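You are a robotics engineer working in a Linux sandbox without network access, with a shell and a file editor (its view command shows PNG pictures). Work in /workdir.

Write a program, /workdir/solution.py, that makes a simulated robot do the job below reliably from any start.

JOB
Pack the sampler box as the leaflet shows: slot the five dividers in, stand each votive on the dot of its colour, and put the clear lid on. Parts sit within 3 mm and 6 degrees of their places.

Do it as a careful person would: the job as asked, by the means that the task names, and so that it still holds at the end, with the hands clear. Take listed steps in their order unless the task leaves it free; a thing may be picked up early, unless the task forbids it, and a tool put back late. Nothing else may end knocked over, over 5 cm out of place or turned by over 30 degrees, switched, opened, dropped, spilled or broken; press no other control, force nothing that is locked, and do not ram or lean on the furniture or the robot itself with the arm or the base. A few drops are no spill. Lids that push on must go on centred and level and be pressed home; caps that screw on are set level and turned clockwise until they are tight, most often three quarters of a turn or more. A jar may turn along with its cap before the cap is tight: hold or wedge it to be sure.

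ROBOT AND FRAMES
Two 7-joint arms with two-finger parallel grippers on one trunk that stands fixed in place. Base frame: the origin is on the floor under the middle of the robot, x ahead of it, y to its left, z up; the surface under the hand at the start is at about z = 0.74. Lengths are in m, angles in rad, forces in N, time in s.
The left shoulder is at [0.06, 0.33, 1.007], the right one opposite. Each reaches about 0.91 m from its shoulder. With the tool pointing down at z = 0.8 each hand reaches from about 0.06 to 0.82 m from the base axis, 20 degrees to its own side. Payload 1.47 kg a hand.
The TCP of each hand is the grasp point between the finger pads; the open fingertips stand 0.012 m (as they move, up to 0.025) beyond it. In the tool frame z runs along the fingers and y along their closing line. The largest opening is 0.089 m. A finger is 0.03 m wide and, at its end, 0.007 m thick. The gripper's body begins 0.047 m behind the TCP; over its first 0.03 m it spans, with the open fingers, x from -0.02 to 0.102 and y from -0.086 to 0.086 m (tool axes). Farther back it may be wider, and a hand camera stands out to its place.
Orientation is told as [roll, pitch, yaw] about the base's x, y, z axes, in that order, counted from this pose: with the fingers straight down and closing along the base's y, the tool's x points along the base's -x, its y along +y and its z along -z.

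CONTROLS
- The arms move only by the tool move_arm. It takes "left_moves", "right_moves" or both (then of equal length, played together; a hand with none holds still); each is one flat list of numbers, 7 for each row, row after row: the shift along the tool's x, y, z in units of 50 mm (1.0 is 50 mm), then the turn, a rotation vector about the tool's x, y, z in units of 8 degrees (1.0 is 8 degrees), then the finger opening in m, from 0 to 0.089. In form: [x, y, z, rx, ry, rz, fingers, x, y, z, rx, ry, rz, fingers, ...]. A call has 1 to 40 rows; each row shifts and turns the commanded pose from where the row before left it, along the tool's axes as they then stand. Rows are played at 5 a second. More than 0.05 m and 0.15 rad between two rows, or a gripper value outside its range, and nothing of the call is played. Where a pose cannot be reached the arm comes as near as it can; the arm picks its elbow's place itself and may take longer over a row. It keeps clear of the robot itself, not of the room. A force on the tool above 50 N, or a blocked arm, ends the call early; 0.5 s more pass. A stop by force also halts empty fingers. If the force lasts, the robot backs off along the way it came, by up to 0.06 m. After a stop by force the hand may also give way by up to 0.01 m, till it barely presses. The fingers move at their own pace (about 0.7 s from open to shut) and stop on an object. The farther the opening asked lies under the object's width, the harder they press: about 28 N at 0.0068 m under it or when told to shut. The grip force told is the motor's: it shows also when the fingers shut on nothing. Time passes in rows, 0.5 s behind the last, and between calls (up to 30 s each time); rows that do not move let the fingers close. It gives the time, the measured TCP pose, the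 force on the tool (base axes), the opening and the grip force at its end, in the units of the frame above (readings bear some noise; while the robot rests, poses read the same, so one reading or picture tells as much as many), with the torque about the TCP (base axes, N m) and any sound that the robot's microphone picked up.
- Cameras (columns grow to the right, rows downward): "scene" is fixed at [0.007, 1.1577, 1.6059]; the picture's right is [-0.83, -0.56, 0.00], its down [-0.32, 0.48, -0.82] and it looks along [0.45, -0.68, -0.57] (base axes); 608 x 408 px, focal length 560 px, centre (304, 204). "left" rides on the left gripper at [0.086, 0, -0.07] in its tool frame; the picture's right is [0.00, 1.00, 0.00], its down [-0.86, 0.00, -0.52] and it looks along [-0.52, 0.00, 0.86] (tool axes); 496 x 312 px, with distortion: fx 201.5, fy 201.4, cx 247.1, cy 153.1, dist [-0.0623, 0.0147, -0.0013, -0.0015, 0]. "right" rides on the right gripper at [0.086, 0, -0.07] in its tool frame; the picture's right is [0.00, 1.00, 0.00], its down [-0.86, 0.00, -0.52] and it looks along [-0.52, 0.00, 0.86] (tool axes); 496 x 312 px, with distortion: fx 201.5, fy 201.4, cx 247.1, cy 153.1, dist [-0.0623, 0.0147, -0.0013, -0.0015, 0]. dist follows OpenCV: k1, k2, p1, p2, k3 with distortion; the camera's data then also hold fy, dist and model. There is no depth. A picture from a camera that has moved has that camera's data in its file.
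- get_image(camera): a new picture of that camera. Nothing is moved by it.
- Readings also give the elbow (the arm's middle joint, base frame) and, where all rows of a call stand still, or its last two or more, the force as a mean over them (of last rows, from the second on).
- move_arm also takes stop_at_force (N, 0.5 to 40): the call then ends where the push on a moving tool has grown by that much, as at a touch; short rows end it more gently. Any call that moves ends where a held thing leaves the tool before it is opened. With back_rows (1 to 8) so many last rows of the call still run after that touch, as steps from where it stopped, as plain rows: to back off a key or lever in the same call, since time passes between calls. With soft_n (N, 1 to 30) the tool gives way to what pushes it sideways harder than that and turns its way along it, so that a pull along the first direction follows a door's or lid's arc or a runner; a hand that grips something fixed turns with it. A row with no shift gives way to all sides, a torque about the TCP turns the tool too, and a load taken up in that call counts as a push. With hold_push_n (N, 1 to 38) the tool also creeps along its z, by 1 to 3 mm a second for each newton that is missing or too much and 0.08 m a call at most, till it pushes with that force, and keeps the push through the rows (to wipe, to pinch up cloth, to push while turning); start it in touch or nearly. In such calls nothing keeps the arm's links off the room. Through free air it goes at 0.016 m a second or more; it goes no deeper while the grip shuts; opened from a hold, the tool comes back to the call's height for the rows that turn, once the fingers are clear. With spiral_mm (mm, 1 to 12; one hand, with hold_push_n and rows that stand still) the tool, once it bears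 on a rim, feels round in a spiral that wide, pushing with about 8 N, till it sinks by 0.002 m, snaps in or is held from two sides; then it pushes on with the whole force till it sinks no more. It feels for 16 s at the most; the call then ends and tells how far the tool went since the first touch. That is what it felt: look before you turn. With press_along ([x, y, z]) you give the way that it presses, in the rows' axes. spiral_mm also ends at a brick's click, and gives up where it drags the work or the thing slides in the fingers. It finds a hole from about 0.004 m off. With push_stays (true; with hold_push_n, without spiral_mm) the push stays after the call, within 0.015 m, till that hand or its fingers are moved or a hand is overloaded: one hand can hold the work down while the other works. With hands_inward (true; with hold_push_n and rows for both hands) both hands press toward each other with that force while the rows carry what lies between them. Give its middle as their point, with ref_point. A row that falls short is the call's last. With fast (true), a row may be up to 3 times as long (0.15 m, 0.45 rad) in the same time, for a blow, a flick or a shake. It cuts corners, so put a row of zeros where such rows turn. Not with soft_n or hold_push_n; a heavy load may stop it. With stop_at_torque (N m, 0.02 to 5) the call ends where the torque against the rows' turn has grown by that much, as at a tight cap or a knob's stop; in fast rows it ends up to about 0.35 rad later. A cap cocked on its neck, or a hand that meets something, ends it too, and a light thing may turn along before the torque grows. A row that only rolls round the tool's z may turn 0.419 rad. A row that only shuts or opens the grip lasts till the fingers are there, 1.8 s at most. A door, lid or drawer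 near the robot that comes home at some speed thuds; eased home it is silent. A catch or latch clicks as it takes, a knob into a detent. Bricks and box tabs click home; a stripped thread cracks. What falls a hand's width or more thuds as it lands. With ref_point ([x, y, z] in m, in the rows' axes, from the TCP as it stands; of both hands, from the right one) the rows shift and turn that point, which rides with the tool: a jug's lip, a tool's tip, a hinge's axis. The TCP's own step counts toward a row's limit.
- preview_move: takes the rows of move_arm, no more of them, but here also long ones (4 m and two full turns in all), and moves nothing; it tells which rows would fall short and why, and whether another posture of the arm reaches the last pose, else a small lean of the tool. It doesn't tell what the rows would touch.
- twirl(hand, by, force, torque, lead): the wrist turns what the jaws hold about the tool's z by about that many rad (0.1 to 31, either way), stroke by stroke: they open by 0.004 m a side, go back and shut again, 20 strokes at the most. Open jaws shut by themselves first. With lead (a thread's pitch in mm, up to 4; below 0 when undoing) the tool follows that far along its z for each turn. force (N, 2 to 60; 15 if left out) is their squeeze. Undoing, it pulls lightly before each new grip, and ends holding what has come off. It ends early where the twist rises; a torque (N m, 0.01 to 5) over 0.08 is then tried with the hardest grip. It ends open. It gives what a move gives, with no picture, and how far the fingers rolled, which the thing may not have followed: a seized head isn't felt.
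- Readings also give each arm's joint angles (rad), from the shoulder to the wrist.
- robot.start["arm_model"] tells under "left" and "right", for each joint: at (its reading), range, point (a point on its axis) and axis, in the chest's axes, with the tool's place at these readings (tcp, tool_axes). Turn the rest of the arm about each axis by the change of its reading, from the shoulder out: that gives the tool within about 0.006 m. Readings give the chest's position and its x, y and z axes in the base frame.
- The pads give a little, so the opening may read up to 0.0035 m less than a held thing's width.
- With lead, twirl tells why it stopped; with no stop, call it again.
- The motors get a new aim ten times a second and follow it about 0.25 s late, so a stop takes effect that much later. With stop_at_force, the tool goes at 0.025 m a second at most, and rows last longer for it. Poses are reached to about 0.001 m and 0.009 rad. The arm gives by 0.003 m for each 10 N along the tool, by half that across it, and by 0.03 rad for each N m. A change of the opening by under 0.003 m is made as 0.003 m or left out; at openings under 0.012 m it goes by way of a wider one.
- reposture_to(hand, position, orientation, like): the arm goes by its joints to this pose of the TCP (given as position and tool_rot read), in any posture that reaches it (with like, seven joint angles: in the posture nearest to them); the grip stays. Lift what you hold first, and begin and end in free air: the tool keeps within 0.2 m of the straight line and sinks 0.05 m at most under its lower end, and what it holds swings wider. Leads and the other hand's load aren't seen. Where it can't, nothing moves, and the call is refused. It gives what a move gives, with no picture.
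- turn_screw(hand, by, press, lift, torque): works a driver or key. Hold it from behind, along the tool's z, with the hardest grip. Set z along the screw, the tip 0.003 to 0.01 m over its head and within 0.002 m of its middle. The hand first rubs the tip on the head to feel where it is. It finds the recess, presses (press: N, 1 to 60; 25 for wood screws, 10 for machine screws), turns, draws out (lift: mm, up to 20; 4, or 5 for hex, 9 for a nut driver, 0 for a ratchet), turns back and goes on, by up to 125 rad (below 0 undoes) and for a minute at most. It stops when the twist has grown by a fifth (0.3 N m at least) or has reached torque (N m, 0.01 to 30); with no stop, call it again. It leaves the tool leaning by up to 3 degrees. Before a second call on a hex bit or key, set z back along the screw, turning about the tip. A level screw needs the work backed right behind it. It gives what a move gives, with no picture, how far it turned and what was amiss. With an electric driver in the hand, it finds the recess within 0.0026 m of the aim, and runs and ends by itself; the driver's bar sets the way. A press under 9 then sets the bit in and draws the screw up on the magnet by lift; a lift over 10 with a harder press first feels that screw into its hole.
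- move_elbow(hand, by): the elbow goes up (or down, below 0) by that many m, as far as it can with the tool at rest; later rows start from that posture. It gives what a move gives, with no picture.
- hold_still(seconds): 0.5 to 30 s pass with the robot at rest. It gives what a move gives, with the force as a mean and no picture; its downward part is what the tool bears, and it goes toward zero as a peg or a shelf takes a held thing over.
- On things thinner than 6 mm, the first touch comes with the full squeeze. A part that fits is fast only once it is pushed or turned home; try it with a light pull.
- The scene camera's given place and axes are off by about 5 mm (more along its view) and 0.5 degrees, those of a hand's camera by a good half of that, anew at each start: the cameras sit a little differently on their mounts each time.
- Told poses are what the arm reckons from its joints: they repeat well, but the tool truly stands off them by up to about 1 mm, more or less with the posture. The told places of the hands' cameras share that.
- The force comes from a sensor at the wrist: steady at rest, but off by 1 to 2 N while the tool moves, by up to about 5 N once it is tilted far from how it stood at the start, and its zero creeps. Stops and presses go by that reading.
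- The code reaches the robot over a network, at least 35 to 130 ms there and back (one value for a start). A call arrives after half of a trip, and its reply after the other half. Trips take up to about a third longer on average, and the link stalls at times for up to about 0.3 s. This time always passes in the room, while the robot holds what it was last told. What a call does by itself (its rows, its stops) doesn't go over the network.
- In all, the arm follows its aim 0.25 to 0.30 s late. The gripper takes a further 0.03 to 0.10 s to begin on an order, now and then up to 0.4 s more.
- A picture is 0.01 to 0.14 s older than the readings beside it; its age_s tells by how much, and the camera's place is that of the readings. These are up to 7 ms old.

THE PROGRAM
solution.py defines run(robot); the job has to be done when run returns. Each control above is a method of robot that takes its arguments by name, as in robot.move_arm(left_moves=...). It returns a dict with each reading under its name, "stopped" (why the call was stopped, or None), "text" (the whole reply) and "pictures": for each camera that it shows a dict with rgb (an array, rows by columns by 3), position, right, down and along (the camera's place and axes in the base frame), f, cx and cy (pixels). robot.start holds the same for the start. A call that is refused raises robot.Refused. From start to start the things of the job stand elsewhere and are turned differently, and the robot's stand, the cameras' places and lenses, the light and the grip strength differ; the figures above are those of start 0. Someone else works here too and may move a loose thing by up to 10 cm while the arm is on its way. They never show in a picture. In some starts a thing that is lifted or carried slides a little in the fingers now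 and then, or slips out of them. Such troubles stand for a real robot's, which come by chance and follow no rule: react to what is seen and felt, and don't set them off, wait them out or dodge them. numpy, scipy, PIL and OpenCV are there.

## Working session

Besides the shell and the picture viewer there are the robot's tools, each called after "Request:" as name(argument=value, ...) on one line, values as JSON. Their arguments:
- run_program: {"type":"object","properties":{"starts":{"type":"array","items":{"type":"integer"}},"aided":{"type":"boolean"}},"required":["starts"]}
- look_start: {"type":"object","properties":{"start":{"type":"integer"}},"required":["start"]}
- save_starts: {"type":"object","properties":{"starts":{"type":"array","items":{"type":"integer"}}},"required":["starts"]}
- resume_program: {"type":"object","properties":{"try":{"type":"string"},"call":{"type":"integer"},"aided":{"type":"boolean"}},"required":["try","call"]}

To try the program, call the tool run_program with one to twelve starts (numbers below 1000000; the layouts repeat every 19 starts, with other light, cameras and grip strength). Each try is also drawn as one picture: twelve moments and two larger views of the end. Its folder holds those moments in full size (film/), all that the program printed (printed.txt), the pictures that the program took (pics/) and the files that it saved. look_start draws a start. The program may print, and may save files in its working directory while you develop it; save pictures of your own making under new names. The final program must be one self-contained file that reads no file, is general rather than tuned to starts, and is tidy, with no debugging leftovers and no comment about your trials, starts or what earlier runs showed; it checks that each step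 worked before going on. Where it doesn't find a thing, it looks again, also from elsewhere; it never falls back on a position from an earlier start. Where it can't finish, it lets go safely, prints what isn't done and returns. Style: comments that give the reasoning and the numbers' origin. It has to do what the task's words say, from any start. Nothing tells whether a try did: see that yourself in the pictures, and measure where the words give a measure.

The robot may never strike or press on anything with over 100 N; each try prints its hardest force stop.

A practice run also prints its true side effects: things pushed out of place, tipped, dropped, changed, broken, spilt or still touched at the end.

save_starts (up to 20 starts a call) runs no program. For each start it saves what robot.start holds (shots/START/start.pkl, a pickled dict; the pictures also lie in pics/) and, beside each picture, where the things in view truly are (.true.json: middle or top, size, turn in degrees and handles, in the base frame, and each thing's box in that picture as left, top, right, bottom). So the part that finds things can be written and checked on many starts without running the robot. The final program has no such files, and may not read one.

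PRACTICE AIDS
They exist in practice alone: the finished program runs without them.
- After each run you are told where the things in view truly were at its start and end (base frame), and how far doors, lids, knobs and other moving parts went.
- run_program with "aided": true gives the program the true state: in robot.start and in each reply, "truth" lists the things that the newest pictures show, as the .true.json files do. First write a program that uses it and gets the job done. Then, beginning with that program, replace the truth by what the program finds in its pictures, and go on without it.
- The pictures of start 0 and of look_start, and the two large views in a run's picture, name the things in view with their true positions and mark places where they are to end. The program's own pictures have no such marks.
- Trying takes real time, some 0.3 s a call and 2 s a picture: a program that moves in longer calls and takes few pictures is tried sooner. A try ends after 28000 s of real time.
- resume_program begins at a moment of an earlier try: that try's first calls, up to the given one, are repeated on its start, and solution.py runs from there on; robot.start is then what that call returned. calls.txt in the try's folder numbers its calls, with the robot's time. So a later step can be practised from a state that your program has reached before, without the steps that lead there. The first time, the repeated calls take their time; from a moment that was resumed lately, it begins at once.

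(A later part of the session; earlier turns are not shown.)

```bash
cd /workdir/dev; cat parts/60_scene.py
```

```text
# ------------------------------------------------------------ what is where: the scene
# Where to aim a wide view (x, y, twist) when something is sought. Together they cover
# the table from two or three sides; the first three show where the votives are laid out.
STATIONS = {"left": [(0.62, 0.22, 1.57), (0.62, 0.33, 0.0), (0.62, 0.40, -1.57), (0.42, 0.25, 0.0),
                     (0.45, 0.05, 1.0), (0.80, 0.50, 0.0), (0.45, 0.55, -1.0)],
            "right": [(0.58, -0.03, 1.57), (0.62, -0.27, -1.57), (0.62, -0.30, 0.0), (0.42, -0.15, 0.0),
                      (0.62, -0.30, 1.57), (0.45, -0.30, 0.0)]}
WHOLE_TABLE = ([0.22, -0.62], [1.0, 0.76])


class Scene:
    """Keeps track of the things on the table, and moves the arms about among them."""

    def __init__(self, robot):
        self.left, self.right = self.arms = [
            Arm(robot, side, table_tint(robot.start["pictures"][side])) for side in ("left", "right")]
        self.working = None       # the arm that is not parked
        self.box = self.lid = self.leaflet = None
        self.dividers = []        # (pose, length) of those not yet in the box
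        self.votives = []         # those not yet on their dots
        self.bare = []            # places where the table's own top has been seen
        self.slotted = set()
        self.closed = False
        self.filled = {}          # cell index: its votive, in the box's frame

    @property
    def carrier(self):
        return next((arm for arm in self.arms if arm.load), None)

    @property
    def lid_in_hand(self):
        return bool(self.carrier and self.carrier.load.haze)

    # ---- getting about
    def obstacles(self, but=None):
        clouds = [votive.cloud() for votive in self.votives + self.packed() if votive is not but]
        clouds += [block_cloud(pose, [-length / 2, -0.002, -DIVIDER_HIGH], [length / 2, 0.002, 0.0])
                   for pose, length in self.dividers if pose is not but]
        if self.box:
            clouds.append(block_cloud(self.box, [*-BASE_HALF, TABLE], [*BASE_HALF, RIM]))
        if self.lid and self.lid is not but and not self.lid_in_hand:
            clouds.append(block_cloud(self.lid, [*-BASE_HALF, -LID_HIGH], [*BASE_HALF, 0.0]))
        if self.leaflet:
            clouds.append(leaflet_cloud(self.leaflet))
        return np.concatenate([np.zeros((0, 3)), *clouds])

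    def packed(self):
        return [votive.moved(self.box) for votive in self.filled.values()]

    def parking(self, arm):
        """The right arm parks with its upper arm upright, which keeps the elbow off the wall.

        Its hand stays 0.33 m from the box's middle, so that the left hand has room at every cell.
        """
        if arm is self.left:
            return arm.posed([0.28, 0.58, 1.02], -0.8)
        return arm.posed([0.50, min(self.box.p[1], 0.0) - 0.33 if self.box else -0.33, 1.02])

    def park(self, arm):
        goal = self.parking(arm)
        with contextlib.suppress(FellShort):
            self.travel(arm, goal)
        arm.reposture(goal)

    def use(self, arm):
        """Only one arm is over the table at a time."""
        if self.working not in (arm, None):
            self.park(self.working)
        elif abs(arm.joints[2]) > 0.9 and not arm.load:       # the elbow has drifted
            self.park(arm)
        self.working = arm
        return arm

    def turning_place(self, arm, pose):
        """Where the hand may turn and go across: well short of the leaflet, and upright.

        A leaning tool would fold the arm on the way, so it is first swung in under the wrist.
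        """
        upright = arm.lifted(arm.posed(pose.p - WRIST_BACK * pose.R[:, 2] * [1, 1, 0], arm.twist(pose)))
        if pose.R[2, 2] > -0.85 and arm.reaches(upright):
            pose = upright
        limit = self.leaflet.p[0] - 0.12 if self.leaflet else np.inf
        return pose.shifted([min(limit - pose.p[0], 0.0), 0, 0])

    def travel(self, arm, goal):
        """Up, across and down to the goal."""
        if np.linalg.norm((goal.p - arm.aim.p)[:2]) < 0.015 and np.linalg.norm(arm.aim.step_to(goal)[3:]) < 0.15:
            return arm.move(goal)
        ends = [arm.lifted(arm.aim), arm.lifted(goal)]
        arm.move(ends[0], *(self.turning_place(arm, pose) for pose in ends), ends[1], goal)

    def view_of(self, arm, target, distance, twist):
        """A picture of the target from about this side, or None if the arm can't get there."""
        if not arm.load:
            arm.opening = WIDE_OPEN
        room = Room(self.obstacles(), BOARD, arm.opening)
        for change in (0.0, 0.4, -0.4, 0.8, -0.8):
            pose = arm.viewpoint(np.array(target, float), distance, twist + change)
            if pose and room.gap(arm.lifted(pose)) >= Room.PLENTY:
                with contextlib.suppress(FellShort):      # a picture from nearby does as well
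                    self.travel(self.use(arm), arm.lifted(pose))
                return arm.look(LID_HAZE * self.closed)
        return None

    def nearer_arms(self, point):
        return sorted(self.arms, key=lambda arm: np.linalg.norm(point - arm.shoulder))

    def close_views(self, target, distance, twists):
        """Pictures of the target from these sides, one at a time."""
        arms = self.nearer_arms(target)
        arm = self.working if self.working and self.working.reaches(self.working.posed(target)) else arms[0]
        return filter(None, (self.view_of(arm, target, distance, twist) for twist in twists))

    def wide_views(self, arms):
        """Pictures from all stations of these arms, one at a time."""
        for arm in arms:
            yield from filter(None, (self.view_of(arm, [x, y, TABLE], 0.37, twist)
                                     for x, y, twist in STATIONS[arm.side]))

    # ---- the box
    def calibrate(self, arm):
        """Find the empty box, and measure the camera's mount on it from four sides."""
        views = [view for view in itertools.islice(self.wide_views([arm]), 1)]
        self.box = search_box(views[0]) or self.box or self.seek_box()
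        for twist, distance in ((2.0, 0.24), (0.7, 0.26), (-0.7, 0.20), (-1.9, 0.24)):
            views += filter(None, [self.view_of(arm, self.box @ (FLOOR * UP), distance, twist)])
        for guess in filter(None, map(search_box, views[::-1])):
            mount, box, fit = fit_mount(views, TOLD_MOUNT, guess)
            D('mount', arm.side, np.round(fit.x[3:] * 1e3, 1), P(box), F(fit))
            if fit.support > 0.85 and len(views) > 3:
                arm.mount, self.box = mount, box
                self.leaflet = self.leaflet or find_leaflet(views)
                return
        self.box = None
        raise Trouble("the pictures of the box don't agree")

    def see_box(self, view, hidden=(), guess=None):
        """Measure the box in this view, which the hulls hidden partly cover. True if it shows."""
        guess = guess or self.box
        cover = [votive.hull() for votive in self.votives] + [*hidden]
        box, fit = fit_box(view.without(cover), guess, self.filled, self.slotted)
        D('box', P(box), F(fit))
        if fit.support < 0.6 or fit.count < 25:
            return False
        self.box = box
        return True

    def seek_box(self):
        for view in self.wide_views([self.working] + [arm for arm in self.arms if arm is not self.working]):
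            box = search_box(view, self.filled)
            if box and self.box and abs(wrap(box.yaw - self.box.yaw)) > np.pi / 2 and not self.filled:
                box = box @ Pose(R=turn_z(np.pi))
            if box and self.see_box(view, guess=box):
                return self.box
        raise Trouble("the box is nowhere to be seen")

    def find_box(self, view, hidden=()):
        """Measure the box, which may have been moved since it was last seen."""
        before = self.box
        if not self.see_box(view, hidden):
            box = search_box(view.without(hidden), self.filled)
            if box and abs(wrap(box.yaw - before.yaw)) > np.pi / 2:
                box = box @ Pose(R=turn_z(np.pi))
            if not (box and self.see_box(view, hidden, box)):
                self.seek_box()
                raise Trouble("the box had to be sought")
        if np.linalg.norm(self.box.p - before.p) > 0.008:
            raise Trouble("the box has been moved")

    def in_box(self, point, margin=0.0):
        return self.box and np.all(np.abs(self.box.inverse() @ point)[:2] < BASE_HALF + margin)

    # ---- the dividers and the lid
    def note_dividers(self, view, near):
        found = [(*fit_divider([view], pose, length, [0.003, 0.003, 1e-6, 1e-6, 1e-6, 0.03]), length)
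                 for pose, length in search_dividers(view, near) if not self.in_box(pose.p)]
        for pose, fit, length in found:
            D('divider', length, P(pose), F(fit))
            if fit.support > 0.82:
                self.dividers = [old for old in self.dividers if np.linalg.norm(old[0].p - pose.p) > 0.02]
                self.dividers.append((pose, length))

    def find_divider(self, length):
        """Of the loose dividers of this length, one that is in the box, else the farthest from the lid."""
        def looks():
            for wide in self.wide_views([self.right, self.left]):
                near = wide.on_level(wide.centre, BOARD)
                hints = [pose.p for pose, _ in search_dividers(wide, near) if not self.in_box(pose.p)]
                if hints:
                    middle = np.median(hints, axis=0)
                    yield from ((view, middle) for view in self.close_views(middle, 0.28, (-1.57, 1.57)))

        search = looks()
        while not any(size == length for _, size in self.dividers):
            look = next(search, None)
            if look is None:
                raise Trouble("no divider of the next length is to be seen")
            self.note_dividers(*look)
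        return min((pose for pose, size in self.dividers if size == length),
                   key=lambda pose: (not self.in_box(pose.p), pose.p[0]))

    def measure_lid(self, head):
        """Look at the knob from two sides, and from more if the lid's outline is not clear."""
        looks = []
        for view in self.close_views(head - HEAD_HEIGHT * UP, 0.21, (-1.3, 1.3, 0.0, -2.2)):
            looks.append((view, knob_hints(view, Chart(head - 0.13, head + 0.13, 0.002), head[2])[:3]))
            views, hints = zip(*looks[-2:])
            points = [point for point, miss in (crossing(views, pair) for pair in itertools.product(*hints))
                      if len(views) == 2 and miss < 0.006 and 0.05 < point[2] - TABLE < 0.16]
            # A lid that has fallen may lie askew on the rack or on the box.
            for most_tilt, point in itertools.product((0.0, np.radians(24)), points[:2]):
                lid, fit = search_lid(views, point, most_tilt)
                D('lid', P(lid), F(fit))
                if fit.support > 0.5:
                    return lid
        return None

    def find_lid(self):
        def hints():
            if self.lid:
                yield self.lid @ (HEAD_HEIGHT * UP)
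            for view in self.wide_views([self.right, self.left]):
                places = knob_hints(view, Chart(*WHOLE_TABLE, 0.002), BOARD + LID_HIGH + HEAD_HEIGHT)
                yield from [place for place in places if self.is_free_place(place)][:2]

        self.lid = next(filter(None, map(self.measure_lid, hints())), None)
        if not self.lid:
            raise Trouble("the lid is nowhere to be seen")

    # ---- the votives
    def is_free_place(self, point):
        """Neither in the box nor on the leaflet, both of which bear coloured prints."""
        behind, across, _ = self.leaflet.inverse() @ point if self.leaflet else (-1, 0, 0)
        return not self.in_box(point) and not (behind > 0.01 and abs(across) < LEAFLET_WIDE / 2)

    def note_votives(self, view, chart):
        """Bring the list of loose votives up to date in the part of the table that is charted."""
        hints = [hint for hint in votive_hints(view, chart) if self.is_free_place(hint.middle)]
        kept = []
        for votive in self.votives + hints:
            if any(np.linalg.norm((votive.middle - other.middle)[:2]) < 0.028 for other in kept):
                continue
            clear = in_front(view, votive, self.votives + hints + self.packed())
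            if not chart.holds(votive.middle) or np.mean(clear.sees(clear.project(votive.hull()))) < 0.6:
                kept.append(votive)
                continue
            hinted = any(hint.colour == votive.colour and np.linalg.norm((hint.middle - votive.middle)[:2]) < 0.02
                         for hint in hints)
            fitted, fit = fit_votive([clear], votive, STANDING if votive.upright else KNOWN_TILT)
            fitted.sure = fit.support > 0.72 and np.linalg.norm(view.camera.p - fitted.middle) < 0.28
            D('votive', V(fitted), F(fit), 'hinted' * hinted, 'old' * (votive in self.votives))
            if fit.support > 0.55 and (fitted.sure or not votive.sure):
                kept.append(fitted)
            elif hinted or fit.support > 0.55:
                votive.sure &= fit.support > 0.4
                kept.append(votive)
        self.votives = kept

    def votive_near(self, colour, place, within):
        near = [votive for votive in self.votives
                if votive.colour == colour and np.linalg.norm((votive.middle - place)[:2]) < within]
        return min(near, key=lambda votive: np.linalg.norm(votive.middle - place), default=None)

    def inspect(self, votive):
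        """Look closely at a votive; if it doesn't stand, from more sides. None if it is none."""
        views = []
        for view in self.close_views(votive.middle, 0.19, (0.0, -1.2, 1.2)):
            self.note_votives(view, Chart(votive.middle - 0.14, votive.middle + 0.14, 0.0025))
            votive = self.votive_near(votive.colour, votive.middle, 0.03) or votive
            if votive.sure and votive.upright:
                return votive
            views.append(in_front(view, votive, self.votives + self.packed()))
        self.votives = [other for other in self.votives if other is not votive]
        if views:
            votive, fit = fit_any_votive(views, votive)
            D('inspected', V(votive), F(fit))
            if fit.support > 0.55:
                votive.sure = True
                self.votives.append(votive)
                return votive
        return None

    def find_votive(self, colour, goal):
        """A votive of this colour that has been seen closely; the one nearest to the goal."""
        search = self.wide_views([self.left, self.right])
        for _ in range(40):
            votive = self.votive_near(colour, goal, np.inf)
            if votive and votive.sure:
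                return votive
            if votive:
                self.inspect(votive)
                continue
            view = next(search, None)
            if view is None:
                break
            self.note_votives(view, Chart(*WHOLE_TABLE, 0.0025))
        raise Trouble(f"no {colour} votive is to be seen")

    def bare_spots(self, arm):
        """Places on the bare table before the box and the board, which both arms reach."""
        middle = np.array([0.40, 0.14, TABLE])
        view = self.view_of(arm, middle, 0.33, 0.0)
        chart = Chart(middle - [0.09, 0.2, 0], middle + [0.15, 0.26, 0], 0.0025)
        self.note_votives(view, chart)
        pixels = view.project(chart.points(TABLE))
        grey = view.sees(pixels) & (view.sample(view.saturation, pixels) < 0.2) & (view.sample(view.value, pixels) > 0.2)
        room = ndimage.distance_transform_edt(np.pad(grey, 1))[1:-1, 1:-1] * chart.step
        spots = chart.points(TABLE)[::12, ::12][room[::12, ::12] > 0.04]
        cloud = self.obstacles()[:, :2]
        gaps = [min(np.linalg.norm(cloud - spot[:2], axis=1).min(), 0.1) for spot in spots]
        order = np.argsort([0.2 * np.linalg.norm(spot - middle) - gap for spot, gap in zip(spots, gaps)])
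        chosen = []
        for i in order:
            if gaps[i] > 0.045 and all(np.linalg.norm(spots[i] - other) > 0.055 for other in chosen):
                chosen.append(spots[i])
        self.bare += chosen
        return chosen[:8]
```

```bash
cd /workdir/dev; cat parts/10_head.py
```

```text
"""Pack the votive sampler: five dividers, twelve votives, the clear lid.

Everything is found with the two hand cameras. A rough place comes from colours or
bright lines; a model of the thing's edges is then fitted to the pictures. Before a
part is set in, one picture shows both the part in the fingers and the box, so that
the errors of the arm and of the camera's mount cancel. Every step is looked at
afterwards, and the next step is chosen from what is seen.

Lengths are in m and angles in rad, in the base frame unless a comment says otherwise.
"""
import collections
import contextlib
import copy
import itertools

import cv2
import numpy as np
from scipy import ndimage
from scipy.spatial.transform import Rotation

# ---------------------------------------------------------------- the things' sizes
# All of these were measured in rectified close-up pictures of the parts.
TABLE = 0.74                      # given with the task
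BOARD = TABLE + 0.008             # top of the two boards that the parts come on
FLOOR = TABLE + 0.007             # the box's floor, which bears the dots
LEDGE = TABLE + 0.020             # the step round the box on which the lid rests
RIM = TABLE + 0.0348              # top of the box's walls
BASE_HALF = np.array([0.116, 0.090])       # half length and width below the ledge
RIM_HALF = np.array([0.1121, 0.0861])      # and above it
PITCH = 0.052                     # from dot to dot, and from groove to groove
DOT_RADIUS = 0.014
# The leaflet's rows, in its order. The pattern is the same after half a turn.
PATTERN = (("blue", "green", "yellow", "red"),
           ("purple", "white", "white", "purple"),
           ("red", "yellow", "green", "blue"))
CELLS = [(np.array([(i - 1.5) * PITCH, (j - 1) * PITCH]), colour)
         for j, row in enumerate(PATTERN) for i, colour in enumerate(row)]
LONG, SHORT = 0.214, 0.162        # the dividers' lengths
DIVIDER_THICK, DIVIDER_HIGH = 0.003, 0.028
# Middle, direction and length of each divider in the box. The long ones are notched
# from above and the short ones from below, so the long ones go in first.
SLOTS = ([(np.array([0.0, y]), 0.0, LONG) for y in (-PITCH / 2, PITCH / 2)]
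         + [(np.array([x, 0.0]), np.pi / 2, SHORT) for x in (-PITCH, 0.0, PITCH)])
VOTIVE_RADIUS, VOTIVE_HIGH, WICK = 0.019, 0.050, 0.007
FOOT_RADIUS, BEVEL = 0.018, 0.0007         # a votive tapers, and its rims are eased
LID_HIGH = 0.0495                 # the lid is as long and as wide as the box's base
LID_HAZE = 0.25                   # the share of white that it adds to what is seen through it
KNOB_RADIUS, KNOB_NECK, KNOB_HIGH = 0.012, 0.013, 0.0245     # the head sits on a neck
HEAD_HEIGHT = (KNOB_NECK + KNOB_HIGH) / 2
LEAFLET_WIDE, LEAFLET_HIGH, LEAFLET_SLOPE = 0.42, 0.297, np.radians(56)

UP = np.array([0.0, 0.0, 1.0])
TOOL_DOWN = np.diag([-1.0, 1.0, -1.0])     # the tool's axes at roll = pitch = yaw = 0


class Trouble(Exception):
    """A step did not go as planned; the caller looks again and tries anew."""


class FellShort(Trouble):
    """The arm came only near to the pose that was asked."""


# ------------------------------------------------------------------------ geometry
def unit(v):
    return v / np.maximum(np.linalg.norm(v, axis=-1, keepdims=True), 1e-12)


def wrap(angle, period=2 * np.pi):
    return (angle + period / 2) % period - period / 2


def turn(vector):
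    return cv2.Rodrigues(np.array(vector, float))[0]


def turn_z(angle):
    return turn([0.0, 0.0, angle])


def turn_between(a, b):
    """The shortest turn that takes the unit vector a to b."""
    across = np.cross(a, b)
    return turn(unit(across) * np.arctan2(np.linalg.norm(across), a @ b))


def heading(angle):
    return np.array([np.cos(angle), np.sin(angle), 0.0])


def axes_along(axis, hint=(1.0, 0.1, 0.0)):
    """Axes whose z is this axis and whose x points toward the hint."""
    x = unit(hint - axis * (axis @ hint))
    return np.c_[x, np.cross(axis, x), axis]


class Pose:
    """A place p and axes R (as columns). pose @ pose chains, pose @ points maps."""

    def __init__(self, p=(0.0, 0.0, 0.0), R=np.eye(3)):
        self.p, self.R = np.array(p, float), np.array(R, float)

    def __matmul__(self, other):
        if isinstance(other, Pose):
            return Pose(self.p + self.R @ other.p, self.R @ other.R)
        return np.asarray(other, float) @ self.R.T + self.p

    def inverse(self):
        return Pose(-self.R.T @ self.p, self.R.T)

    def shifted(self, by):
        return Pose(self.p + by, self.R)

    def at_height(self, z):
        return Pose([self.p[0], self.p[1], z], self.R)

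    def nudged(self, step):
        """Shifted by step[:3] and turned by step[3:], both along its own axes."""
        return self @ Pose(step[:3], turn(step[3:]))

    def step_to(self, other):
        between = self.inverse() @ other
        return np.r_[between.p, Rotation.from_matrix(between.R).as_rotvec()]

    @property
    def yaw(self):
        return np.arctan2(self.R[1, 0], self.R[0, 0])


def flat_pose(x, y, yaw, z=0.0):
    return Pose([x, y, z], turn_z(yaw))


def line_between(a, b, share):
    return np.asarray(a, float) * (1 - share) + np.asarray(b, float) * share


def line_points(a, b, count):
    """Points spread along a line, clear of its ends."""
    return line_between(a, b, (np.arange(count)[:, None] + 0.5) / count)


def ring(count):
    angle = np.arange(count) * 2 * np.pi / count
    return np.c_[np.cos(angle), np.sin(angle), np.zeros(count)]


def block_corners(low, high):
    return np.array(list(itertools.product(*zip(low, high))))


# --------------------------------------------------------------------- the gripper
WIDE_OPEN = 0.089
# Where a hand's camera is told to sit: the task's figures, with the further digit that
# the pictures' data give. Its true place is measured at the start.
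TOLD_MOUNT = Pose([0.0863, 0.0, -0.0698], turn([0.0, np.radians(-31.15), 0.0]) @ turn_z(np.pi / 2))


def tip_reach(opening):
    """How far the fingertips stand beyond the TCP (felt on the table at these openings)."""
    return np.interp(opening, [0.0, 0.02, 0.036, 0.046, 0.06, 0.089],
                     [0.0245, 0.0256, 0.0248, 0.0237, 0.0211, 0.0125])


PADS = (tip_reach(2 * VOTIVE_RADIUS) - 0.009) * UP        # their middle is 9 mm behind the tips


def finger_blocks(opening):
    """Blocks (low and high corner, tool axes) round the fingers and their links.

    Felt against the table's edge: a finger is 7 mm thick for its last 6 mm only, then
    14 mm, and 40 mm above the tip its link runs outward at 45 degrees.
    """
    half, tip = opening / 2, tip_reach(opening)
    one_side = [([-0.015, half, tip - 0.006], [0.015, half + 0.007, tip]),
                ([-0.015, half, tip - 0.040], [0.015, half + 0.0142, tip - 0.006]),
                ([-0.016, half, tip - 0.050], [0.016, half + 0.024, tip - 0.040]),
                ([-0.019, half, tip - 0.080], [0.019, half + 0.042, tip - 0.050])]
    other_side = [([lo[0], -hi[1], lo[2]], [hi[0], -lo[1], hi[2]]) for lo, hi in one_side]
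    return np.array(one_side + other_side)


# The body's first 30 mm as the task gives them, with the camera's bar split off, then
# the housing and the wrist as the scene camera shows them, taken generously.
BODY_BLOCKS = np.array([([-0.020, -0.086, -0.080], [0.020, 0.086, -0.047]),
                        ([0.0, -0.020, -0.110], [0.104, 0.020, -0.047]),
                        ([-0.040, -0.060, -0.170], [0.060, 0.060, -0.075]),
                        ([-0.075, -0.050, -0.300], [0.050, 0.050, -0.115])])


def gripper_blocks(opening):
    return np.r_[finger_blocks(opening), BODY_BLOCKS]


def gripper_corners(opening):
    return np.concatenate([block_corners(*block) for block in gripper_blocks(opening)])


class Room:
    """Measures how far the gripper stays from a cloud of points and from a level floor."""

    PLENTY = 0.012

    def __init__(self, cloud, floor, opening):
        self.cloud, self.floor = cloud, floor
        self.blocks, self.corners = gripper_blocks(opening), gripper_corners(opening)
        self.low, self.high = self.corners.min(0) - self.PLENTY, self.corners.max(0) + self.PLENTY

    def gap(self, tool):
        points = tool.inverse() @ self.cloud
        points = points[np.all((points > self.low) & (points < self.high), axis=1)][:, None]
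        outside = np.maximum(np.maximum(self.blocks[:, 0] - points, points - self.blocks[:, 1]), 0)
        return min(np.linalg.norm(outside, axis=2).min(initial=self.PLENTY),
                   (tool @ self.corners)[:, 2].min() - self.floor)


def block_cloud(pose, low, high):
    """Points 6 mm apart on the top and the sides of a block."""
    grid = np.stack(np.meshgrid(*(np.linspace(a, b, int((b - a) / 0.006) + 2) for a, b in zip(low, high))), -1)
    grid = grid.reshape(-1, 3)
    return pose @ grid[np.any(grid[:, :2] == low[:2], axis=1) | np.any(grid == high, axis=1)]
```

```bash
cd /workdir/dev; for d in /workdir/runs/021_start*; do echo == $d; grep -B1 '^inserted' <(grep -v '  mv\|\[pic\|^votive\|^divider\|^box\|^place' $d/dbg.txt) | grep -v '^--' | sed 's/doubt \[[^]]*\]//' | awk '/^held/{h=$0; sub(/.*rel /,"",h); hh=$0; sub(/ sup.*/,"",hh); sub(/held /,"",hh)} /^inserted/{sub(/inserted /,""); print h " => " $0}' | cut -c1-150; done | head -70
```

```text
== /workdir/runs/021_start14
(0.6 0.2 35.1 | 0.09 -0.14 -0.33) => (0.0 -0.8 -0.3 | 0.11 -0.05 -0.38) [0.3, -0.4, 0.8] [0.06, 0.08, 0.02]
(0.2 0.0 35.3 | -0.06 -0.04 -0.19) => (-0.4 -0.7 0.1 | -0.11 -0.14 -0.20) [0.5, -0.4, 1.2] [0.14, 0.09, 0.01]
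(0.0 0.2 34.9 | -0.02 0.29 0.06) => (0.9 -0.3 -0.1 | 0.00 -0.26 -0.07) [-0.1, -0.9, 1.4] [0.12, 0.09, 0.02]
(0.2 0.9 34.8 | 0.00 0.15 -0.21) => (-0.1 0.0 0.3 | 0.00 -0.37 -0.19) [0.6, -0.3, 0.9] [0.11, -0.04, 0.0]
(-0.2 0.0 35.1 | 0.13 -0.06 0.08) => (0.5 -0.4 0.6 | 0.11 -0.24 -0.03) [0.2, -0.4, 0.9] [0.06, 0.05, 0.0]
== /workdir/runs/021_start15
(0.4 -0.1 34.4 | 0.17 -0.15 0.01) => (0.3 0.3 12.9 | 0.06 -0.43 -0.13) [-0.2, 0.6, 0.6] [-0.03, -0.17, -0.04]
(0.0 0.6 34.4 | 0.01 -0.09 0.11) => (0.5 -0.2 14.6 | -0.17 -0.26 -0.04) [-0.6, -0.2, 1.1] [0.0, -0.14, -0.03]
(-0.1 0.3 34.5 | 0.41 0.06 0.12) => (-0.3 0.1 13.9 | 0.23 -0.14 0.22) [-0.4, -0.3, 0.6] [0.02, 0.0, 0.01]
(-0.2 0.1 35.0 | 0.08 0.24 -0.04) => (-0.4 0.1 -0.6 | -0.06 0.07 0.03) [-0.1, 0.5, 0.0] [-0.09, -0.06, -0.02]
(-0.2 0.6 34.8 | 0.25 -0.13 -0.10) => (-0.1 0.1 -0.3 | -0.00 0.28 -0.11) [0.3, 0.1, 0.8] [-0.01, -0.02, -0.03]
(-0.4 0.3 35.4 | 0.07 0.34 -0.25) => (-0.1 0.6 0.3 | 0.11 -0.08 -0.18) [-0.1, 0.1, 0.5] [0.01, -0.05, -0.01]
(0.1 -0.5 34.5 | 0.14 -0.04 0.18) => (0.3 -0.1 -0.6 | 0.11 -0.14 0.09) [0.2, -0.3, 1.3] [0.05, 0.03, -0.03]
(-0.6 -0.4 35.5 | 0.06 0.19 -0.23) => (0.8 0.3 24.8 | -0.00 0.15 -0.26) [0.1, -0.1, 0.1] [0.02, -0.01, -0.03]
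(-0.8 0.2 35.2 | 0.04 0.20 0.31) => (-0.2 -0.7 0.4 | 0.11 -0.25 0.15) [0.5, -0.2, 0.7] [0.06, 0.06, -0.04]
== /workdir/runs/021_start16
(-0.0 0.0 34.8 | -0.00 0.00 -0.22) => (0.4 -0.2 0.4 | 0.00 0.03 -0.28) [-0.1, -0.5, 1.1] [0.06, -0.01, 0.03]
(-0.1 0.3 35.6 | 0.21 -0.00 0.20) => (0.5 0.1 -0.1 | 0.17 -0.04 0.13) [0.0, -0.2, 0.6] [0.0, -0.07, -0.02]
(-0.5 0.2 34.9 | 0.00 0.10 -0.22) => (0.1 0.1 -0.2 | -0.11 -0.02 -0.28) [0.5, -0.3, 1.1] [0.0, 0.08, -0.01]
(-0.3 0.1 35.0 | 0.19 -0.01 -0.18) => (0.0 0.4 0.3 | 0.11 -0.08 -0.15) [0.3, 0.0, 0.6] [-0.06, 0.06, 0.0]
(-0.1 0.1 34.7 | 0.11 -0.07 -0.01) => (0.3 0.4 0.1 | -0.00 0.03 -0.04) [0.1, 0.2, 0.7] [0.03, 0.03, -0.01]
== /workdir/runs/021_start17
(-0.2 0.2 35.4 | -0.08 0.19 0.35) => (-0.0 -0.1 0.1 | 0.00 0.01 0.25) [-0.4, -0.1, 0.4] [0.0, -0.11, 0.0]
(0.1 0.5 35.0 | -0.09 -0.06 0.10) => (0.3 0.2 2.9 | 0.00 -0.01 0.13) [-0.7, -0.1, 1.5] [-0.01, 0.17, 0.01]
(0.1 -0.2 35.2 | -0.03 -0.23 -0.10) => (0.4 -0.0 2.4 | -0.11 -0.00 -0.13) [-0.4, -0.3, 0.0] [0.05, -0.05, -0.01]
(-0.1 0.4 35.4 | -0.29 -0.11 0.08) => (0.2 0.6 0.4 | -0.28 -0.24 -0.01) [-0.4, -0.5, 0.6] [0.08, -0.07, -0.01]
(-0.3 -0.6 34.5 | 0.01 0.11 0.17) => (-0.0 -0.0 2.3 | 0.00 0.05 0.15) [0.0, -0.1, 0.1] [0.01, 0.0, 0.0]
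== /workdir/runs/021_start18
(-0.4 0.1 35.7 | -0.08 -0.11 0.12) => (0.4 -0.8 -0.1 | -0.23 -0.04 -0.05) [-0.6, -0.1, 2.1] [0.01, 0.15, 0.01]
(0.2 0.5 34.2 | -0.18 0.15 -0.13) => (0.3 -0.6 -0.3 | -0.17 0.23 -0.12) [-0.5, 0.1, 0.7] [0.01, -0.08, 0.0]
(0.1 0.0 34.8 | 0.11 -0.31 0.07) => (-0.3 -0.0 3.4 | -0.06 0.29 -0.00) [-0.9, 0.2, 1.2] [-0.09, -0.06, -0.04]
(0.4 0.1 35.5 | -0.09 -0.02 -0.09) => (0.0 -0.1 0.1 | -0.11 -0.06 -0.08) [-0.9, 0.0, 1.1] [-0.01, -0.09, -0.03]
(-0.0 0.1 34.1 | -0.23 -0.18 0.25) => (-0.7 0.3 -0.3 | -0.23 -0.12 0.20) [-1.0, 0.4, 1.0] [-0.11, -0.11, -0.05]
== /workdir/runs/021_start20
(0.1 0.0 34.4 | 0.05 0.18 0.14) => (-0.1 -0.2 -0.0 | 0.00 0.05 0.21) [0.2, 0.1, 0.5] [-0.07, 0.05, 0.03]
(0.0 0.6 35.8 | 0.20 -0.20 -0.07) => (0.2 0.3 0.3 | 0.11 0.00 -0.04) [0.3, 0.1, 0.4] [-0.08, 0.08, 0.02]
(0.3 -0.4 35.3 | -0.11 0.33 -0.28) => (0.0 -0.4 3.6 | 0.00 0.18 -0.12) [0.5, 0.3, 0.4] [-0.1, 0.12, 0.01]
(0.6 -0.3 34.6 | 0.10 0.12 0.23) => (0.1 -0.3 -0.2 | 0.00 0.17 0.31) [0.6, 0.6, 0.4] [-0.08, 0.09, -0.02]
(0.5 0.6 34.6 | 0.08 -0.16 0.18) => (0.1 0.2 -0.0 | -0.00 -0.13 0.19) [0.2, 0.2, 1.0] [-0.09, 0.17, 0.0]
== /workdir/runs/021_start21
(-0.1 0.4 34.4 | -0.09 -0.02 0.20) => (0.0 0.3 4.2 | -0.11 -0.30 0.12) [0.3, -0.4, 0.4] [0.07, -0.05, 0.04]
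(-0.2 -0.4 34.9 | 0.17 0.04 -0.12) => (0.1 -0.4 24.0 | 0.11 -0.41 -0.13) [0.2, -0.4, -0.1] [0.09, 0.0, 0.04]
(-0.1 0.5 35.4 | -0.09 0.03 -0.00) => (-0.1 0.3 5.7 | 0.00 0.37 -0.00) [0.0, -0.4, 0.4] [0.02, 0.1, 0.01]
(-0.2 -0.4 35.0 | -0.05 -0.40 -0.01) => (-0.4 -1.0 4.2 | -0.11 0.01 0.05) [0.5, -0.8, 0.1] [0.12, 0.05, 0.05]
(0.5 0.6 35.3 | 0.02 -0.24 0.05) => (-0.0 0.0 -0.0 | 0.00 0.05 0.05) [0.0, -1.2, 0.6] [0.14, 0.02, 0.02]
(0.0 -0.5 34.7 | -0.18 -0.03 -0.15) => (0.0 -0.6 25.7 | -0.17 0.05 -0.12) [0.1, -0.8, -0.3] [0.12, 0.0, 0.05]
(0.6 0.2 34.9 | -0.19 -0.04 -0.20) => (-0.2 -0.2 -0.2 | -0.17 -0.23 -0.18) [0.3, -0.9, 0.3] [0.11, 0.06, 0.05]
== /workdir/runs/021_start24
(-0.6 -0.8 34.8 | -0.04 0.21 -0.05) => (0.1 -0.5 -0.0 | 0.00 -0.03 -0.07) [-0.5, -0.4, 0.8] [0.01, -0.03, 0.0]
(-0.1 -0.7 34.4 | -0.03 -0.02 0.11) => (-0.4 -0.5 0.0 | 0.00 0.01 -0.01) [-0.4, -0.2, 0.3] [0.05, -0.03, -0.03]
(0.3 0.5 35.3 | -0.04 0.05 -0.20) => (0.0 0.3 24.2 | -0.11 -0.06 -0.18) [-0.9, -0.1, -0.9] [0.0, -0.14, -0.01]
(0.5 -0.0 35.1 | -0.06 -0.23 -0.16) => (0.7 0.0 0.0 | 0.28 -0.06 0.26) [-0.4, -0.4, 0.3] [0.01, -0.11, -0.02]
(-0.3 -0.0 35.0 | 0.09 -0.30 -0.17) => (-0.1 -0.4 0.1 | 0.11 -0.24 -0.15) [-0.7, -0.4, 0.3] [0.03, -0.08, 0.04]
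(0.1 0.2 34.7 | 0.13 0.11 0.05) => (0.0 0.0 -0.0 | 0.11 0.15 -0.04) [-0.4, -0.1, 0.2] [0.01, -0.1, 0.0]
```

```bash
cd /workdir/dev; cat parts/30_box.py
```

```text
# ------------------------------------------------------------------ seeing the box
def cell_point(box, index, z):
    return box @ np.r_[CELLS[index][0], z]


def slot_pose(box, index):
    """Where a divider belongs: the middle of its top edge, with x along it."""
    middle, angle, _ = SLOTS[index]
    return box @ flat_pose(*middle, angle, FLOOR + DIVIDER_HIGH)


def box_edges(box, view, filled=(), slotted=()):
    """The rims of the free dots, the box's outline and its dividers' tops in this view."""
    eye, circle, edges = box.inverse() @ view.camera.p, ring(20), []
    # A dot shows where the line of sight clears the walls and the dividers.
    fences = [(axis, sign * (RIM_HALF[axis] - 0.008)) for axis in (0, 1) for sign in (-1, 1)]
    fences += [(int(SLOTS[index][2] == LONG), SLOTS[index][0].sum()) for index in slotted]
    for index, (xy, colour) in enumerate(CELLS):
        points = np.r_[xy, FLOOR] + DOT_RADIUS * circle
        at_rim = line_between(points, eye, (RIM - FLOOR) / (eye[2] - FLOOR))
        shown = np.all([(at_rim[:, axis] - at) * np.sign(xy[axis] - at) > 0.003 for axis, at in fences], axis=0)
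        edges.append(Edges(box @ points, np.cross(UP, circle) @ box.R.T, circle @ box.R.T, colour,
                           shown=shown & (index not in filled)))
    for axis, sign in itertools.product((0, 1), (-1, 1)):
        out, along = sign * np.eye(3)[axis], np.eye(3)[1 - axis]
        # Of the rim, the ledge and the foot, the outermost in the picture is the outline.
        half, z = max([(RIM_HALF, RIM), (BASE_HALF, LEDGE), (BASE_HALF, TABLE)],
                      key=lambda edge: (edge[0][axis] - eye @ out) / (eye[2] - edge[1]))
        middle, span = out * half[axis] + z * UP, along * (half[1 - axis] - 0.008)
        edges.append(Edges(box @ line_points(middle - span, middle + span, 24),
                           box.R @ along, box.R @ out, "brown"))
    for index, side in itertools.product(slotted, (-1, 1)):
        slot, cells = slot_pose(box, index), round(SLOTS[index][2] / PITCH)
        along = (np.arange(cells)[:, None] - (cells - 1) / 2) * PITCH + np.linspace(-0.018, 0.018, 6)
        points = along.reshape(-1, 1) * [1, 0, 0] + [0, side * DIVIDER_THICK / 2, 0]
        edges.append(Edges(slot @ points, slot.R[:, 0], side * slot.R[:, 1], brighter=True))
    return edges


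def fit_box(view, box, filled, slotted):
    """Fit the box. Its votives (filled: by cell, in its frame) hide some of it, but their tops help."""
    around = view.without([votive.moved(box).hull() for votive in filled.values()])

    def model(x, part):
        if part is around:
            return box_edges(flat_pose(*x), view, filled, slotted)
        return [votive.moved(flat_pose(*x)).top_edges(16, votive.colour) for votive in filled.values()]

    fit = Fit([around, view] if filled else [around], model, [*box.p[:2], box.yaw], [0.01, 0.01, 0.1])
    return flat_pose(*fit.x), fit


def search_box(view, filled=()):
    """The box's rough pose by its colour pattern (dots, or the tops of votives), or None."""
    chart = Chart([0.25, -0.45], [0.9, 0.45], 0.004)
    layers = {}
    for z in (FLOOR, FLOOR + VOTIVE_HIGH):
        pixels = view.project(chart.points(z))
        for colour in PAINTS:
            layers[colour, z] = cv2.blur(view.sample(view.masks[colour] * view.clear, pixels), (4, 4))
    brown = view.sample(view.masks["brown"], view.project(chart.points(RIM)))
    rim = block_corners([-0.05, -0.082], [0.05, 0.082]).tolist() + [[-0.108, 0], [0.108, 0]]
    best, box = 6.5, None         # of 10 coloured cells and 2 for the brown walls
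    for yaw in np.arange(0, 2 * np.pi if filled else np.pi, np.radians(3)):
        axes = turn_z(yaw)[:2, :2]
        score = sum(chart.shifted(layers[colour, FLOOR + VOTIVE_HIGH * (index in filled)], axes @ xy)
                    for index, (xy, colour) in enumerate(CELLS) if colour != "white")
        score += sum(chart.shifted(brown, axes @ xy) for xy in rim) / 3
        if score.max() > best:
            best = score.max()
            box = flat_pose(*chart.xy[np.unravel_index(score.argmax(), score.shape)], yaw)
    return box


def fit_mount(views, mount, box):
    """The camera's true place on the hand, from views of the empty box from several sides."""
    def model(x, view):
        view.camera = view.tool @ mount.nudged(x[3:])
        return box_edges(flat_pose(*x[:3]), view)

    # The task puts the mount's error at about 3 mm and 0.3 degrees.
    fit = Fit(views, model, [*box.p[:2], box.yaw, 0, 0, 0, 0, 0, 0],
              [0.01, 0.01, 0.1] + [0.003] * 3 + [0.005] * 3, (7, 5, 3, 2, 2))
    return mount.nudged(fit.x[3:]), flat_pose(*fit.x[:3]), fit


# ------------------------------------------------------------- seeing the dividers
NOTCH = 0.0056                    # width of a notch's or a groove's funnel at its mouth


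def divider_hull(pose, length):
    return pose @ block_corners([-length / 2, -DIVIDER_THICK / 2, -DIVIDER_HIGH],
                                [length / 2, DIVIDER_THICK / 2, 0.0])


def divider_stops(length):
    """Where along a divider its bright top face begins and ends, by turns."""
    cuts = [-PITCH, 0.0, PITCH] if length == LONG else []
    return [-length / 2] + [cut + side * NOTCH / 2 for cut in cuts for side in (-1, 1)] + [length / 2]


def divider_edges(pose, length):
    """The sides and the ends of a divider's top face; pose is that face's middle."""
    stops = divider_stops(length)
    x_axis, y_axis = pose.R.T[:2]
    edges = []
    for side, ends in ((-1, stops[::2]), (1, stops[1::2])):
        y = side * DIVIDER_THICK / 2
        flank = [line_points([start + 0.002, y, 0], [end - 0.002, y, 0], int((end - start) / 0.004))
                 for start, end in zip(stops[::2], stops[1::2])]
        across = [line_points([x, -0.0007, 0], [x, 0.0007, 0], 4) for x in ends]
        edges += [Edges(pose @ np.concatenate(flank), x_axis, side * y_axis, brighter=True),
                  Edges(pose @ np.concatenate(across), y_axis, side * x_axis, brighter=True)]
    return edges


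def fit_divider(views, pose, length, spread):
    fit = Fit(views, lambda x, view: divider_edges(pose.nudged(x), length), np.zeros(6), spread, (4, 3, 2, 2))
    return pose.nudged(fit.x), fit


def measure_divider(view, pose, length, spread):
    """Fit a divider that lies in line with the camera, and may be 15 mm off lengthwise."""
    plain = fit_divider([view], pose, length, spread)
    along, slides, merit = plain[0].R[:, 0], np.arange(-0.015, 0.015, 0.0002)[:, None], 0.0
    for number, stop in enumerate(divider_stops(length)):
        pixels = view.project(plain[0].p + (stop + slides) * along)
        rise = ndimage.gaussian_filter1d(view.sample(view.rgb, pixels)[:, 2], 2, order=1)
        merit += (-1) ** number * rise * ndimage.minimum_filter1d(view.sees(pixels), 15)
    slid = fit_divider([view], plain[0].shifted(slides[merit.argmax()] * along), length, spread)
    # A notch has a step on either side, so a slide has to explain clearly more of the picture.
    return slid if slid[1].count > plain[1].count + 2 else plain


def search_dividers(view, near, z=BOARD + DIVIDER_HIGH):
    """Rough (pose, length) of the standing dividers whose top edge at height z is in view."""
    chart = Chart(near[:2] - 0.24, near[:2] + 0.24, 0.0013)
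    pixels = view.project(chart.points(z))
    light = np.log(view.sample(view.balanced[..., 2].copy(), pixels) + 0.05)
    pale = ((view.sample(view.saturation, pixels) < 0.27) & view.sees(pixels)).astype(np.float32)
    step, middle, found = chart.step, (len(light) - 1) / 2, []
    for yaw in np.arange(0, np.pi, np.radians(1.5)):
        spin = cv2.getRotationMatrix2D((middle, middle), -np.degrees(yaw), 1)
        turned, allowed = (cv2.warpAffine(layer, spin, layer.shape) for layer in (light, pale))
        # How much whiter (0 to 1) a point is than the ground 4 mm to either side.
        ground = np.maximum(np.roll(turned, 3, 1), np.roll(turned, -3, 1))
        ridge = cv2.dilate(np.clip((turned - ground) / 0.15, 0, 1) * allowed, np.ones((1, 2)))
        total = cv2.blur(ridge, (1, round(SHORT / step)), borderType=cv2.BORDER_CONSTANT)
        for i, j in np.argwhere((total > 0.6) & (total == cv2.dilate(total, np.ones((71, 11))))):
            # Lay both lengths along the line: the right one covers the ridge and no more.
            cover = {length: np.convolve(ridge[:, j] - 0.4, np.ones(round(length / step)), "same")
                     for length in (SHORT, LONG)}
            length = max(cover, key=lambda key: cover[key].max())
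            place = (np.array([cover[length].argmax(), j - 0.5, middle]) - middle) * step
            pose = flat_pose(*(chart.low + middle * step), yaw, z) @ Pose(place)
            found.append((cover[length].max(), pose, length))
    dividers = []
    for _, pose, length in sorted(found, key=lambda item: -item[0]):
        if not any(np.all(np.abs(other.inverse() @ pose.p)[:2] < [0.12, 0.012]) for other, _ in dividers):
            dividers.append((pose, length))
    return dividers
```

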